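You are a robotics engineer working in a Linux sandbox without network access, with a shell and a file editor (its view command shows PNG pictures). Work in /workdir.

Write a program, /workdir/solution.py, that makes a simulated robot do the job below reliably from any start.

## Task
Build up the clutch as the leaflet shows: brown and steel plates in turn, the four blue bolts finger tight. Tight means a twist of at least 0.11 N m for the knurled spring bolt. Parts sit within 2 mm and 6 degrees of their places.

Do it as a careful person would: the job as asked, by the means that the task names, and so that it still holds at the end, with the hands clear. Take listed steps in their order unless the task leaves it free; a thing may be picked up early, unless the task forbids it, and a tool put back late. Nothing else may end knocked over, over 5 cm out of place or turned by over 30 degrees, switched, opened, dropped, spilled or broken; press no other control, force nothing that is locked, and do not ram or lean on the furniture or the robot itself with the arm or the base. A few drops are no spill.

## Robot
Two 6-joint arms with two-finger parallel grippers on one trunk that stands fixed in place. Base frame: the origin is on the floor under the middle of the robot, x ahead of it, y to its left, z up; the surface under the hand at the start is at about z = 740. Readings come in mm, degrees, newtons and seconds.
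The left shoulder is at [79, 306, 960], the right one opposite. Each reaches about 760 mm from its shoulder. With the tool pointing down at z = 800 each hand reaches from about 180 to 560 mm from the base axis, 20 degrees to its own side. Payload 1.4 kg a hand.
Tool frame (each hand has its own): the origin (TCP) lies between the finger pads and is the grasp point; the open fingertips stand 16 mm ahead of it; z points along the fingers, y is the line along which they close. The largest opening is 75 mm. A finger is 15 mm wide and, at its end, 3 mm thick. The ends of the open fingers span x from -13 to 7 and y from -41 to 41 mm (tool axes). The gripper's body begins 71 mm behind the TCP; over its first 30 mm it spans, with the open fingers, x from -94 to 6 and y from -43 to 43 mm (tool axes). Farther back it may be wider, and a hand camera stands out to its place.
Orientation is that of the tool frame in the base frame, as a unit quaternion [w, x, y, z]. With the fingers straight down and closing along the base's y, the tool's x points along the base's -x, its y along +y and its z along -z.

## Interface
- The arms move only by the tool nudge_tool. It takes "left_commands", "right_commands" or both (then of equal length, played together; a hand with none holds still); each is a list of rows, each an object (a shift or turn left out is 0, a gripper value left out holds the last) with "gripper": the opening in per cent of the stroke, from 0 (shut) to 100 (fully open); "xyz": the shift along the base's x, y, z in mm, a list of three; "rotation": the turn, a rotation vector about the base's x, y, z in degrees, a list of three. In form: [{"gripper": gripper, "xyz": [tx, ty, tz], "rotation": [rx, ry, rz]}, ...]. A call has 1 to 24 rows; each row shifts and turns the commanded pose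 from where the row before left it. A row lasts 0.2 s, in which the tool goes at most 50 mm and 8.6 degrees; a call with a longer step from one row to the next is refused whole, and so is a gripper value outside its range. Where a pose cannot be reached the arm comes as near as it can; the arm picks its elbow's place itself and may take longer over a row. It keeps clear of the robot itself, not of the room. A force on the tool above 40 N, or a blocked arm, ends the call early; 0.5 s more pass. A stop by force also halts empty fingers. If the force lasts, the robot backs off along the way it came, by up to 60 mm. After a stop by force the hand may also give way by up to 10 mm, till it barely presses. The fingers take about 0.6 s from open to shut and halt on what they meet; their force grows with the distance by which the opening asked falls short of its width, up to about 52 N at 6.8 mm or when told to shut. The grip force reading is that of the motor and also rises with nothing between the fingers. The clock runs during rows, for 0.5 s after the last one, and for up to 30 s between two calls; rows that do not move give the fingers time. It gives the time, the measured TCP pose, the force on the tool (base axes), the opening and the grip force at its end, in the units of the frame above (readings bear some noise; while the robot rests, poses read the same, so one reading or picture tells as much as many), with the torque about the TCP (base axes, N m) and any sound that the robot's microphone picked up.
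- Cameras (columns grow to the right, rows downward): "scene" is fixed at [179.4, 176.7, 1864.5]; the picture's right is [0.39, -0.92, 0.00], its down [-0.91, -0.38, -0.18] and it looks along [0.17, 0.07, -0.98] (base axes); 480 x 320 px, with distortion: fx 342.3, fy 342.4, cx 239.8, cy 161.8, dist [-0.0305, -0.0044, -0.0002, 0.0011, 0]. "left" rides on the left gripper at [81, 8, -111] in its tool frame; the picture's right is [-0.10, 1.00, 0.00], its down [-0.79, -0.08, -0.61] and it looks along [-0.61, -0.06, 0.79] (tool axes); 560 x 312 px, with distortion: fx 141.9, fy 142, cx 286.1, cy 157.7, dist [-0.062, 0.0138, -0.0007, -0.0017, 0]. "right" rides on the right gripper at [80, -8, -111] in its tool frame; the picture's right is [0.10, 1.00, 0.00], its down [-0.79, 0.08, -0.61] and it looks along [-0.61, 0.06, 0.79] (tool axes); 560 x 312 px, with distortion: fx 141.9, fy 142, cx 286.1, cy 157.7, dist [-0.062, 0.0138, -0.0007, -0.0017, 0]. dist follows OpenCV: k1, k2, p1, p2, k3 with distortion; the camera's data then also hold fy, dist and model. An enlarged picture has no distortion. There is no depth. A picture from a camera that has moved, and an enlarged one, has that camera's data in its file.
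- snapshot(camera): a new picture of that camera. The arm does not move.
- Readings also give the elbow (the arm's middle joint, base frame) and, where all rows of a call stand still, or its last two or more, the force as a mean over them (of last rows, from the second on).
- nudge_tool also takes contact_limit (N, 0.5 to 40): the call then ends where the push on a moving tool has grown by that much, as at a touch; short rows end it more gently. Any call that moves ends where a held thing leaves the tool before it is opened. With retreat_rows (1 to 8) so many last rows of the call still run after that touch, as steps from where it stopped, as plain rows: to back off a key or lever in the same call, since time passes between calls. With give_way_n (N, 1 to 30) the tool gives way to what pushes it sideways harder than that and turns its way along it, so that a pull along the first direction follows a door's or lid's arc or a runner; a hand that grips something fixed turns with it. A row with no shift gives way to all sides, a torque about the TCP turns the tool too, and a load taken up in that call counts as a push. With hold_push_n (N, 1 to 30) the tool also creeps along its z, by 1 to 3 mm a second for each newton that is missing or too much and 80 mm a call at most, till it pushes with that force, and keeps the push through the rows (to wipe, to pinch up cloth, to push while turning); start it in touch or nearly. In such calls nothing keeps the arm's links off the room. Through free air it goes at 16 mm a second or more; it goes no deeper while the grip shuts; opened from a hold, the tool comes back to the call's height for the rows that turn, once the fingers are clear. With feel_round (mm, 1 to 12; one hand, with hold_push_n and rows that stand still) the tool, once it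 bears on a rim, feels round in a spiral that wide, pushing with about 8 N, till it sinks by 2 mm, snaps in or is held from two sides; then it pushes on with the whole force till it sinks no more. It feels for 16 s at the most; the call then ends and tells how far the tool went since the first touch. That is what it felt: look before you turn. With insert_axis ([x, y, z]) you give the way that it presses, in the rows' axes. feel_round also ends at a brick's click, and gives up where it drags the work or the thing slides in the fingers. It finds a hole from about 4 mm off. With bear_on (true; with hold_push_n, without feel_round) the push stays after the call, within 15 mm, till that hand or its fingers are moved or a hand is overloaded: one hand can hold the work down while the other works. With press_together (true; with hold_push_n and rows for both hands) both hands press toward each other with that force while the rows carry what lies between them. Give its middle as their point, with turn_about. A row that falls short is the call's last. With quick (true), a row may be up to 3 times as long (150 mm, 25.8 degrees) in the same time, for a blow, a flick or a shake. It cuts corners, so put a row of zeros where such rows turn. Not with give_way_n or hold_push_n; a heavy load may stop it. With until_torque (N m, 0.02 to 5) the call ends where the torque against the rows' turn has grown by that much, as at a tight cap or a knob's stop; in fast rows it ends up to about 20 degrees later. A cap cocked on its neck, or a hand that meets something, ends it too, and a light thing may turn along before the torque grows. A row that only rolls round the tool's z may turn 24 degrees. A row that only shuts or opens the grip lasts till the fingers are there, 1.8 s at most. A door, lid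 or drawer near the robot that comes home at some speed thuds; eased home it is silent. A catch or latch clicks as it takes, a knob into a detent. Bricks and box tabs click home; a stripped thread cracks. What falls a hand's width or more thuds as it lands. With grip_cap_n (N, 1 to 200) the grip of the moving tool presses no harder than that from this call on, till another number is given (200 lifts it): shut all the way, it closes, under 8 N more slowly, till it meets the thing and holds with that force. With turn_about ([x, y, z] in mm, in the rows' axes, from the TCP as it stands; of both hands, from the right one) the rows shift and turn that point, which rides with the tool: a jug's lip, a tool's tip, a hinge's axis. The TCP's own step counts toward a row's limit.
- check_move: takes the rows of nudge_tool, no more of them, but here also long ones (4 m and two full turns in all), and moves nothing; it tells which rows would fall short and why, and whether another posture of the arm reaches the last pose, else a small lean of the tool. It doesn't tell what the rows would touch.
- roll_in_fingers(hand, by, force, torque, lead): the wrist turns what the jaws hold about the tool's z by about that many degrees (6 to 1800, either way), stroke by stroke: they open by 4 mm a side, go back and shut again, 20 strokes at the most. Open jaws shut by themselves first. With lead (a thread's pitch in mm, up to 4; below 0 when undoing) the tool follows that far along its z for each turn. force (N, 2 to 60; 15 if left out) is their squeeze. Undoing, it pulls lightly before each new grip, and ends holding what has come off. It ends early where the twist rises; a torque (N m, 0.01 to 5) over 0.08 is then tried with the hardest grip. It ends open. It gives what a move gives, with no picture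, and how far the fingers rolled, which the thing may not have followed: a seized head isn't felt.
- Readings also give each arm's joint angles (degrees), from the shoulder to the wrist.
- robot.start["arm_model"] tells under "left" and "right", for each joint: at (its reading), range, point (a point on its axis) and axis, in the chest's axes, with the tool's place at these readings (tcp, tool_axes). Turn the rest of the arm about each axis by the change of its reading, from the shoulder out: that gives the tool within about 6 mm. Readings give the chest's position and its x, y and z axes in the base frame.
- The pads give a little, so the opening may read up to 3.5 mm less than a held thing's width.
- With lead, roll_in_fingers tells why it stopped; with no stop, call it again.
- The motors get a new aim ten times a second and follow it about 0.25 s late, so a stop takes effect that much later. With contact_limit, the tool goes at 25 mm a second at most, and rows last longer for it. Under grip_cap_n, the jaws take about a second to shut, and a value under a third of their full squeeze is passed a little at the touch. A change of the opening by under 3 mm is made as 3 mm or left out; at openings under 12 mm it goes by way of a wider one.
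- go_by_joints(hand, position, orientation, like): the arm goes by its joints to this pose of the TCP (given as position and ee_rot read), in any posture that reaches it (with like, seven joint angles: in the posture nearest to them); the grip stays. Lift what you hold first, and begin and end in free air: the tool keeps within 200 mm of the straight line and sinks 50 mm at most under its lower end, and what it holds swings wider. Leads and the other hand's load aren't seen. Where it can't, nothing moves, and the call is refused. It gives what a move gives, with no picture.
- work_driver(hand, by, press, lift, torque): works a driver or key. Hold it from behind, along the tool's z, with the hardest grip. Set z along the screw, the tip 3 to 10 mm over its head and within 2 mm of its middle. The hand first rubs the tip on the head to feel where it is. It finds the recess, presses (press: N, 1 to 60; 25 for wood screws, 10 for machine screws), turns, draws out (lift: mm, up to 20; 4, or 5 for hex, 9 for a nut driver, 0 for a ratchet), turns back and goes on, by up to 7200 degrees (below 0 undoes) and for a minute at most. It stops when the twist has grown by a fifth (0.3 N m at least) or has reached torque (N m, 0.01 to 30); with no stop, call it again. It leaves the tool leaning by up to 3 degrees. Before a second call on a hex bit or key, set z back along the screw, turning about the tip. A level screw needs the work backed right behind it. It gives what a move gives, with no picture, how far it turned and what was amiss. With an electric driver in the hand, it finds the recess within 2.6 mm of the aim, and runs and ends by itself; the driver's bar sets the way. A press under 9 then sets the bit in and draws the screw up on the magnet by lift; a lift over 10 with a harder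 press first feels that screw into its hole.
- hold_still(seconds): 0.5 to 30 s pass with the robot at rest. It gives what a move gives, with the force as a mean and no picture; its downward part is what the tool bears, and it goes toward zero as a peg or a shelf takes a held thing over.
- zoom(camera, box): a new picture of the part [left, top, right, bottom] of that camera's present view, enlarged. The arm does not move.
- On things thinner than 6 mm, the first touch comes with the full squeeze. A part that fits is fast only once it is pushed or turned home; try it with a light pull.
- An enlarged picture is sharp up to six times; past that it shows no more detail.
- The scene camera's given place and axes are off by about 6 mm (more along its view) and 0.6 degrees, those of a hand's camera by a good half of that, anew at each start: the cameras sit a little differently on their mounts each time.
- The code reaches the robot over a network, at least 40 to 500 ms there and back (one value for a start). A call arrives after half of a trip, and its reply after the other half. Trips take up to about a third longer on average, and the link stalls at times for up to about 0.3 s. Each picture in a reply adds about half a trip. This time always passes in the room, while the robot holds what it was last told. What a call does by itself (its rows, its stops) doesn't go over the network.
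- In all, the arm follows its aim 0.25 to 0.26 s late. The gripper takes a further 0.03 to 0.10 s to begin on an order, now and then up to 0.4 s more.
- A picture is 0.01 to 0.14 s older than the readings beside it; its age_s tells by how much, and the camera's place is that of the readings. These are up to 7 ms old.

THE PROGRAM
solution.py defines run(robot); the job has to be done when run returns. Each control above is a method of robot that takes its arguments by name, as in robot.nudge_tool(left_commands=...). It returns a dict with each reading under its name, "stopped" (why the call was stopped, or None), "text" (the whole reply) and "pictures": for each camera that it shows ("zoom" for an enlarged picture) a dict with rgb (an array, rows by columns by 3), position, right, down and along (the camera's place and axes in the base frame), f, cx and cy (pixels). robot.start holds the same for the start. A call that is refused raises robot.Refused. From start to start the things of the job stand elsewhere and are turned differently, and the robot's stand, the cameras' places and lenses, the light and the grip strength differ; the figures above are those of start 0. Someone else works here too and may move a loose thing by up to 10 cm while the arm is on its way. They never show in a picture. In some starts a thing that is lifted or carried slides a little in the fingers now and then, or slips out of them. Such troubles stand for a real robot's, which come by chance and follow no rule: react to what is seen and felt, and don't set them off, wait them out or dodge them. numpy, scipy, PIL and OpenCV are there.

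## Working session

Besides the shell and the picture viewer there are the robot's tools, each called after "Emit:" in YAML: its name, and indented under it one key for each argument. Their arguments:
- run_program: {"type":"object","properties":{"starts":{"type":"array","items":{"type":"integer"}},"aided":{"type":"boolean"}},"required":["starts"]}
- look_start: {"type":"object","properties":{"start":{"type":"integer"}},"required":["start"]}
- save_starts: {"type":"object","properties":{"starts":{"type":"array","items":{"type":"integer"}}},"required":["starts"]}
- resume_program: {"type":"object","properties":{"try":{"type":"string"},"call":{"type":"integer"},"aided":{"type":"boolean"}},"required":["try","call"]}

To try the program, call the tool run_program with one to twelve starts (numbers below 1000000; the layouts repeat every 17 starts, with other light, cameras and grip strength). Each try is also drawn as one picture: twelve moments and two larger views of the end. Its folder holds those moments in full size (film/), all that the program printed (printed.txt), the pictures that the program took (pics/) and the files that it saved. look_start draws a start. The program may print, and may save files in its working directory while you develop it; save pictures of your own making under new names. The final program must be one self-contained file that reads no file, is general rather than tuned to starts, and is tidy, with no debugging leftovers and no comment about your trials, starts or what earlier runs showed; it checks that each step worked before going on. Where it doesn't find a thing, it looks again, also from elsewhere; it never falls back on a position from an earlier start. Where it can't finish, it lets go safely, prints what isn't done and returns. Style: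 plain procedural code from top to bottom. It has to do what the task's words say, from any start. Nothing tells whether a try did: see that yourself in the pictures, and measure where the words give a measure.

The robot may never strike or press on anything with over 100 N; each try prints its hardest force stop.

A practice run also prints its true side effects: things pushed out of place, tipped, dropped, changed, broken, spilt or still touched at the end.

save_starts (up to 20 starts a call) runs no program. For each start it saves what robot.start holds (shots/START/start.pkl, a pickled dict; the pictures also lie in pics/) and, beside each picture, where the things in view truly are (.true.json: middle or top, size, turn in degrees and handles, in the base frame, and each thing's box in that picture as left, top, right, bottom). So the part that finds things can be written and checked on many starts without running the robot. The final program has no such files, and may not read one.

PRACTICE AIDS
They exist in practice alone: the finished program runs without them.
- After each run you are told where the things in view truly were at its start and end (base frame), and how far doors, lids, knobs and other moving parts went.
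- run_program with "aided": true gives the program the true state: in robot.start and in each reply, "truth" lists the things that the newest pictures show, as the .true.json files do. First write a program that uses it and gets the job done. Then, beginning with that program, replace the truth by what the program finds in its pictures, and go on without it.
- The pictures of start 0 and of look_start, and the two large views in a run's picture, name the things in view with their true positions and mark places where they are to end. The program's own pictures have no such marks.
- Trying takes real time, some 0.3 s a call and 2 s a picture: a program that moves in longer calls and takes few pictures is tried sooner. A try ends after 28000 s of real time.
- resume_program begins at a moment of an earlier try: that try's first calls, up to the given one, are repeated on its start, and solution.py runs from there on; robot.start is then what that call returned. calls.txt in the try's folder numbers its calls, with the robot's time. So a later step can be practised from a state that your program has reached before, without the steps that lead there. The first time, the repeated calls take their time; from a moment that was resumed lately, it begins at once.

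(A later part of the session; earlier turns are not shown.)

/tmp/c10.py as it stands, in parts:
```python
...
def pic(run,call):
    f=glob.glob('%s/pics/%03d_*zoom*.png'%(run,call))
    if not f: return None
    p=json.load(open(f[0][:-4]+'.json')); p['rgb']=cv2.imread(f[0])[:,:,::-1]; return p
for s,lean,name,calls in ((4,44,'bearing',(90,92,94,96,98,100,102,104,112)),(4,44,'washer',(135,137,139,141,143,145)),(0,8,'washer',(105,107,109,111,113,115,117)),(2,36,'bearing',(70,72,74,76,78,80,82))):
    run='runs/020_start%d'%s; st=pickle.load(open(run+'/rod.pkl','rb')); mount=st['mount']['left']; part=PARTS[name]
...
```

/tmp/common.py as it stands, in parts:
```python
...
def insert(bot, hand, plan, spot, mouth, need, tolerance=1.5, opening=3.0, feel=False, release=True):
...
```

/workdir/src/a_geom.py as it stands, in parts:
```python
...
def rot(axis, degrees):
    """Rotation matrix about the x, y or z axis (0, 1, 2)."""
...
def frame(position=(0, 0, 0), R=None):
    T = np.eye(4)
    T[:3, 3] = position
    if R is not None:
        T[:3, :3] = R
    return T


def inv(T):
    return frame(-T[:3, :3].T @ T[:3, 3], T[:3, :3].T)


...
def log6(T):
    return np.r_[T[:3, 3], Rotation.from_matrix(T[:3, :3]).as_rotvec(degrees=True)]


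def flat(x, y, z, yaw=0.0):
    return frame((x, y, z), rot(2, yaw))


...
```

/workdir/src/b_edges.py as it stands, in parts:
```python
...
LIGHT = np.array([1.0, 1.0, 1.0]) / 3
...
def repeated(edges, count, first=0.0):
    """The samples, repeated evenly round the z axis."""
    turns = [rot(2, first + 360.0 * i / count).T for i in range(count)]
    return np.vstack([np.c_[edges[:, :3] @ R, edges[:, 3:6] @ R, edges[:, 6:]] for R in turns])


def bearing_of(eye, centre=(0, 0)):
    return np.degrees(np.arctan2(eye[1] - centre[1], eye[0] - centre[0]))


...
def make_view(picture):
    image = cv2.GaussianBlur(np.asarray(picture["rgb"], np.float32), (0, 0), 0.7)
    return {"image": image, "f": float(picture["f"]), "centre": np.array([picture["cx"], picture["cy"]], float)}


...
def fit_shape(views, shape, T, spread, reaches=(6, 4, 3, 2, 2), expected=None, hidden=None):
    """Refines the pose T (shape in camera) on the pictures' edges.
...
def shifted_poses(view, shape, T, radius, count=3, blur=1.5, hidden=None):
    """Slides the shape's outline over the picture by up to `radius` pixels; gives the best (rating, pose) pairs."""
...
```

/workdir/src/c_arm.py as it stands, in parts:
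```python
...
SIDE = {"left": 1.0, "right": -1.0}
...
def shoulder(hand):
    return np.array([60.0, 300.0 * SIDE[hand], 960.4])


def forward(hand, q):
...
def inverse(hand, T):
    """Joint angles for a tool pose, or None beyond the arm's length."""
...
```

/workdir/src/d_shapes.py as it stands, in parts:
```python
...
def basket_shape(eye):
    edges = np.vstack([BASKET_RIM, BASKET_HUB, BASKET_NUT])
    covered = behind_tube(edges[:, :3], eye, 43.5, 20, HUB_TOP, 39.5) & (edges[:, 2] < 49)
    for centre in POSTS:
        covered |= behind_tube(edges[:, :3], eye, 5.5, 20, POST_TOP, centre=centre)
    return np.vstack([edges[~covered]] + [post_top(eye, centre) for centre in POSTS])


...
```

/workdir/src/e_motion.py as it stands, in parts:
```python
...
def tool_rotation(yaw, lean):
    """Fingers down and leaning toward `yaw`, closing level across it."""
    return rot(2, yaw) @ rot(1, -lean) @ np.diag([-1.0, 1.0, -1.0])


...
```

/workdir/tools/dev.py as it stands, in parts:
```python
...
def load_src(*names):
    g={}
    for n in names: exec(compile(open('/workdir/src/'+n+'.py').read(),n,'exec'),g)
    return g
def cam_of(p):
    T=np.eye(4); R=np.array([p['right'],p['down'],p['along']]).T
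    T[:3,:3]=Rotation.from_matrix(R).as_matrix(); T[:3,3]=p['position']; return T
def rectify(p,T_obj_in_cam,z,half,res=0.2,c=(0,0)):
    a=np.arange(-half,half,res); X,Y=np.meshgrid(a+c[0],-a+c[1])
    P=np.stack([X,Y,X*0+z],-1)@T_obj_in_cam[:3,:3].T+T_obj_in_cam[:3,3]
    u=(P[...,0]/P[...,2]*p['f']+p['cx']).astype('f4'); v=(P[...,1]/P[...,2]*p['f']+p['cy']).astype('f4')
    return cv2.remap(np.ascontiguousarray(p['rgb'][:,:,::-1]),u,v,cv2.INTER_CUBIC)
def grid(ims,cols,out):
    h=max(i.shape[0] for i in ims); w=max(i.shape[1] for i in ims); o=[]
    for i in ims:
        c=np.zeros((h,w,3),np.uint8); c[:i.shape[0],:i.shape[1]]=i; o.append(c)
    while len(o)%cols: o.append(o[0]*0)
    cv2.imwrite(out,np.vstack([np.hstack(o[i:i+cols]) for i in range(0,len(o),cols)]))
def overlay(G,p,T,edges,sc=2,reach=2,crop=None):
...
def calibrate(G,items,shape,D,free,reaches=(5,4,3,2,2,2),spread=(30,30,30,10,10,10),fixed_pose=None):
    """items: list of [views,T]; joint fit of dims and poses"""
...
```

```bash
cd /workdir; python3 - <<'E'
s=open('/tmp/c10.py').read()
s=s.replace("""    f=glob.glob('%s/pics/%03d_*zoom*.png'%(run,call))
    if not f: return None
""","""    z=[int(l.split()[0]) for l in open(run+'/calls.txt') if l.split()[-1]=='zoom']
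    if call not in z: return None
    f=sorted(glob.glob(run+'/pics/*_zoom.png'),key=lambda n:int(os.path.basename(n).split('_')[0]))[z.index(call):]
""")
s=s.replace("(90,92,94,96,98,100,102,104,112)","(90,92,94,96,98,100,102,104,112)").replace("(135,137,139,141,143,145)","(135,137,139,141,143,145,147)")
open('/tmp/c10.py','w').write(s)
E
python3 /tmp/c10.py; ls runs/020_start4/pics/*zoom.png | wc -l; grep -c zoom runs/020_start4/calls.txt
```

```text
4 bearing
  90 [ 0.74  0.55  0.32 -0.6   1.03  0.  ] 0.86
  92 [ 3.52 -0.3   0.8  -4.23  1.34  0.  ] 0.79
  94 [ 3.78 -0.32  0.81 -4.34  1.19  0.  ] 0.9
  96 [ 1.37 -0.17  1.32 -4.15  1.19 -0.  ] 0.9
  98 [ 2.15 -0.28  1.14 -4.28  1.18  0.  ] 0.94
  100 [ 2.3  -0.25  1.12 -4.16  1.11 -0.  ] 0.99
  102 [ 1.52 -0.16  1.26 -4.31  1.4   0.  ] 0.92
  104 [ 1.25 -0.15  1.29 -4.3   1.37  0.  ] 0.87
  112 [ 1.31 -0.12  1.31 -4.24  1.4   0.  ] 0.96
4 washer
  135 [ 1.48  0.59 -0.45  1.26  0.25 -0.  ] 1.0
  137 [ 1.82 -0.25  1.09 -5.62  0.04  0.  ] 1.0
  139 [ 1.32 -0.2   1.18 -5.6   0.4   0.  ] 0.99
  141 [ 0.9  -0.29  1.2  -5.63 -0.01 -0.  ] 0.98
  143 [ 1.23 -0.23  1.13 -5.71  0.17  0.  ] 1.0
  145 [ 0.97 -0.21  1.22 -5.61  0.18  0.  ] 0.98
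  147 [ 1.37 -0.27  1.09 -5.76 -0.07  0.  ] 0.94
0 washer
  105 [-0.97 -0.28  1.19 -0.24 -0.46 -0.  ] 0.79
  107 [-0.47  0.22  1.88  2.14 -0.54  0.  ] 0.8
  109 [ 0.09  0.14  1.31  1.92 -0.58  0.  ] 0.8
  111 [-0.19 -0.09  1.69  2.65 -0.18  0.  ] 1.0
  113 [-0.07 -0.04  1.66  2.9   0.23  0.  ] 0.95
  115 [-0.09 -0.02  1.71  2.9   0.56  0.  ] 0.88
  117 [ 0.16 -0.05  1.35  2.49 -0.51  0.  ] 0.96
2 bearing
  70 [-0.48 -0.78  1.29  0.1   0.26 -0.  ] 0.96
  72 [ 1.57  0.06  1.96  5.91  0.01 -0.  ] 0.88
  74 [ 1.67  0.18  1.97  5.55  0.47 -0.  ] 0.74
  76 [ 0.95 -0.29  2.36  5.27  0.56  0.  ] 0.78
  78 [ 2.18 -0.08  1.79  6.29  0.92 -0.  ] 0.93
  80 [ 2.05 -0.08  1.84  6.11  0.91 -0.  ] 1.0
  82 [ 2.13 -0.1   1.8   6.13  0.96 -0.  ] 1.0
86
86
```

```bash
cd /workdir; cat > /tmp/c11.py <<'E'
import sys,json; sys.path.insert(0,'/workdir/tools'); from dev import *
G=load_src('a_geom','b_edges','c_arm','d_shapes','e_motion','f_look','g_handle'); globals().update(G)
for hand in SIDE:
  for P in ((440,0,790,8),(640,0,790,44)):
    T=frame(shoulder(hand)*[1,1,0]+P[:3],tool_rotation(0,P[3])); q=inverse(hand,T)
    print(hand,[ (forward(hand,q+np.array(d))[:3,3]-T[:3,3]).round(1) for d in ([.9,0,0,0,0,0],[0,0,-.8,.8,0,0],[0,0,0,0,1.5,0],[0,0,0,0,0,2])])
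its=[];ims=[]
for s in (1,9,4,16):
    run='runs/021_start%d'%s; fs=sorted(glob.glob(run+'/pics/*_zoom.png'))
    t=json.load(open(glob.glob(f'shots/{s}/pics/*scene*.true.json')[0])); t=t['things'] if isinstance(t,dict) else t
    W=flat(*t[0]['centre'][:2],740,t[0]['yaw']+90)
    for f in fs[3::20]:
        p=json.load(open(f[:-4]+'.json')); p['rgb']=cv2.imread(f)[:,:,::-1]; v=make_view(p); T=inv(cam_of(p))@W
        fits=[fit_shape([v],basket_shape,T1,(15,15,15,4,4,4),(12,9,6,5,4,3,2,2)) for d in (.94,1,1.06) for _,T1 in shifted_poses(v,basket_shape,frame(T[:3,3]*d,T[:3,:3]),90,2,2.0)]
        T,sh=max(fits,key=lambda x:x[1])[:2]; its.append([[v],T,p]); print(s,round(sh,2),end=' ')
    ims.append(rectify(p,T,54,75,0.2))
grid(ims[:2],2,'/tmp/a.png'); pickle.dump(its,open('/tmp/basket_items.pkl','wb'))
E
python3 /tmp/c11.py
```

```text
left [array([-0.1, -6.9,  0. ]), array([1.4, 0. , 3.2]), array([-0. ,  4.4,  0.1]), array([ 0. , -1.5,  0. ])]
left [array([ -0.1, -10.1,  -0. ]), array([1. , 0. , 3.4]), array([-0. ,  4.4,  0. ]), array([ 0. , -1.5,  0. ])]
right [array([-0.1,  6.9,  0. ]), array([1.4, 0. , 3.2]), array([-0. , -4.4,  0.1]), array([0. , 1.5, 0. ])]
right [array([-0.1, 10.1, -0. ]), array([1. , 0. , 3.4]), array([-0. , -4.4,  0. ]), array([0. , 1.5, 0. ])]
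1 0.83 1 0.81 1 0.84 1 0.82 9 0.85 9 0.85 9 0.88 9 0.87 4 0.91 4 0.89 4 0.91 4 0.91 16 0.82 16 0.83 16 0.82 16 0.82 
```

View /tmp/a.png

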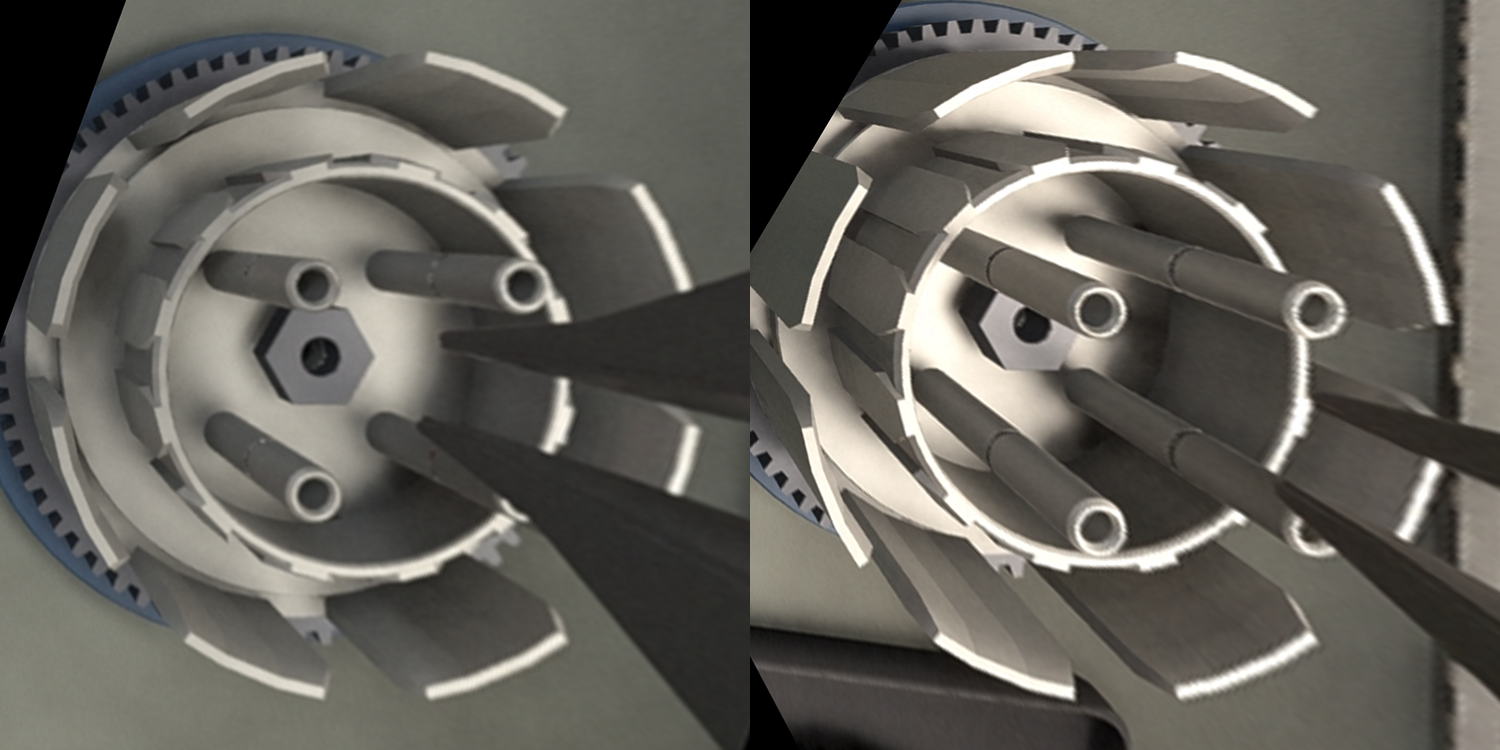

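```bash
cd /workdir; cat > /tmp/c12.py <<'E'
import sys,json; sys.path.insert(0,'/workdir/tools'); from dev import *
G=load_src('a_geom','b_edges','c_arm','d_shapes','e_motion','f_look','g_handle'); globals().update(G)
its=pickle.load(open('/tmp/basket_items.pkl','rb'))
def rim(D):
    z=D['z']; ie,oe,im,om=[D['xi'],D['yi'],z],[D['xo'],D['yo'],z],[D['mi'],0,z],[D['mo'],0,z]
    L=lambda a,b,n: np.c_[np.array(a)+np.linspace(.12,.88,n)[:,None]*(np.array(b)-a),np.tile((np.array(b)-a)/np.linalg.norm(np.array(b)-a),(n,1)),np.tile(LIGHT,(n,1))]
    h=np.vstack([L(om,oe,9),L(oe,ie,3),L(ie,im,9)])
    return repeated(np.vstack([h,h*[1,-1,1,-1,1,-1,1,1,1]]),8,22.5)
def shape(eye,D):
    E=basket_shape(eye); return np.vstack([E[np.abs(E[:,2]-54)>1e-6],rim(D)])
D=dict(z=54,xi=61.4,yi=14.8,xo=63.6,yo=15.2,mi=63.3,mo=65.7)
calibrate(G,its,shape,D,['xi','yi','xo','yo','mi','mo'],(4,3,3,2,2,2))
errs=[]
for it in its:
    T,sh,c,_=fit_shape(it[0],lambda e:rim(D),it[1],(5,5,5,3,3,3),(3,3,2,2)); d=log6(inv(it[1])@T@flat(0,0,66))-[0,0,66,0,0,0]; d[:3]=rot(2,-bearing_of(inv(it[1])[:3,3]))@d[:3]; errs.append(np.r_[d,sh,c])
errs=np.array(errs); print(errs.mean(0).round(2),errs.std(0).round(2)); print(errs[:,0].round(1))
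grid([overlay(G,it[2],it[1],rim(D),1.6)[::-1,::-1] for it in its[::8]],2,'/tmp/a.png')
E
python3 /tmp/c12.py
```

```text
inl 0.85 rms 0.52 xi=61.76(0.01) yi=14.62(0.02) xo=64.00(0.01) yo=15.12(0.02) mi=63.35(0.01) mo=65.70(0.01)
[  0.06  -0.01   0.03  -0.     0.04   0.     0.89 298.19] [ 0.07  0.02  0.09  0.02  0.03  0.02  0.05 15.9 ]
[-0.  -0.1 -0.  -0.   0.   0.   0.   0.   0.1  0.1  0.1  0.1  0.1  0.1  0.1  0.1]
```

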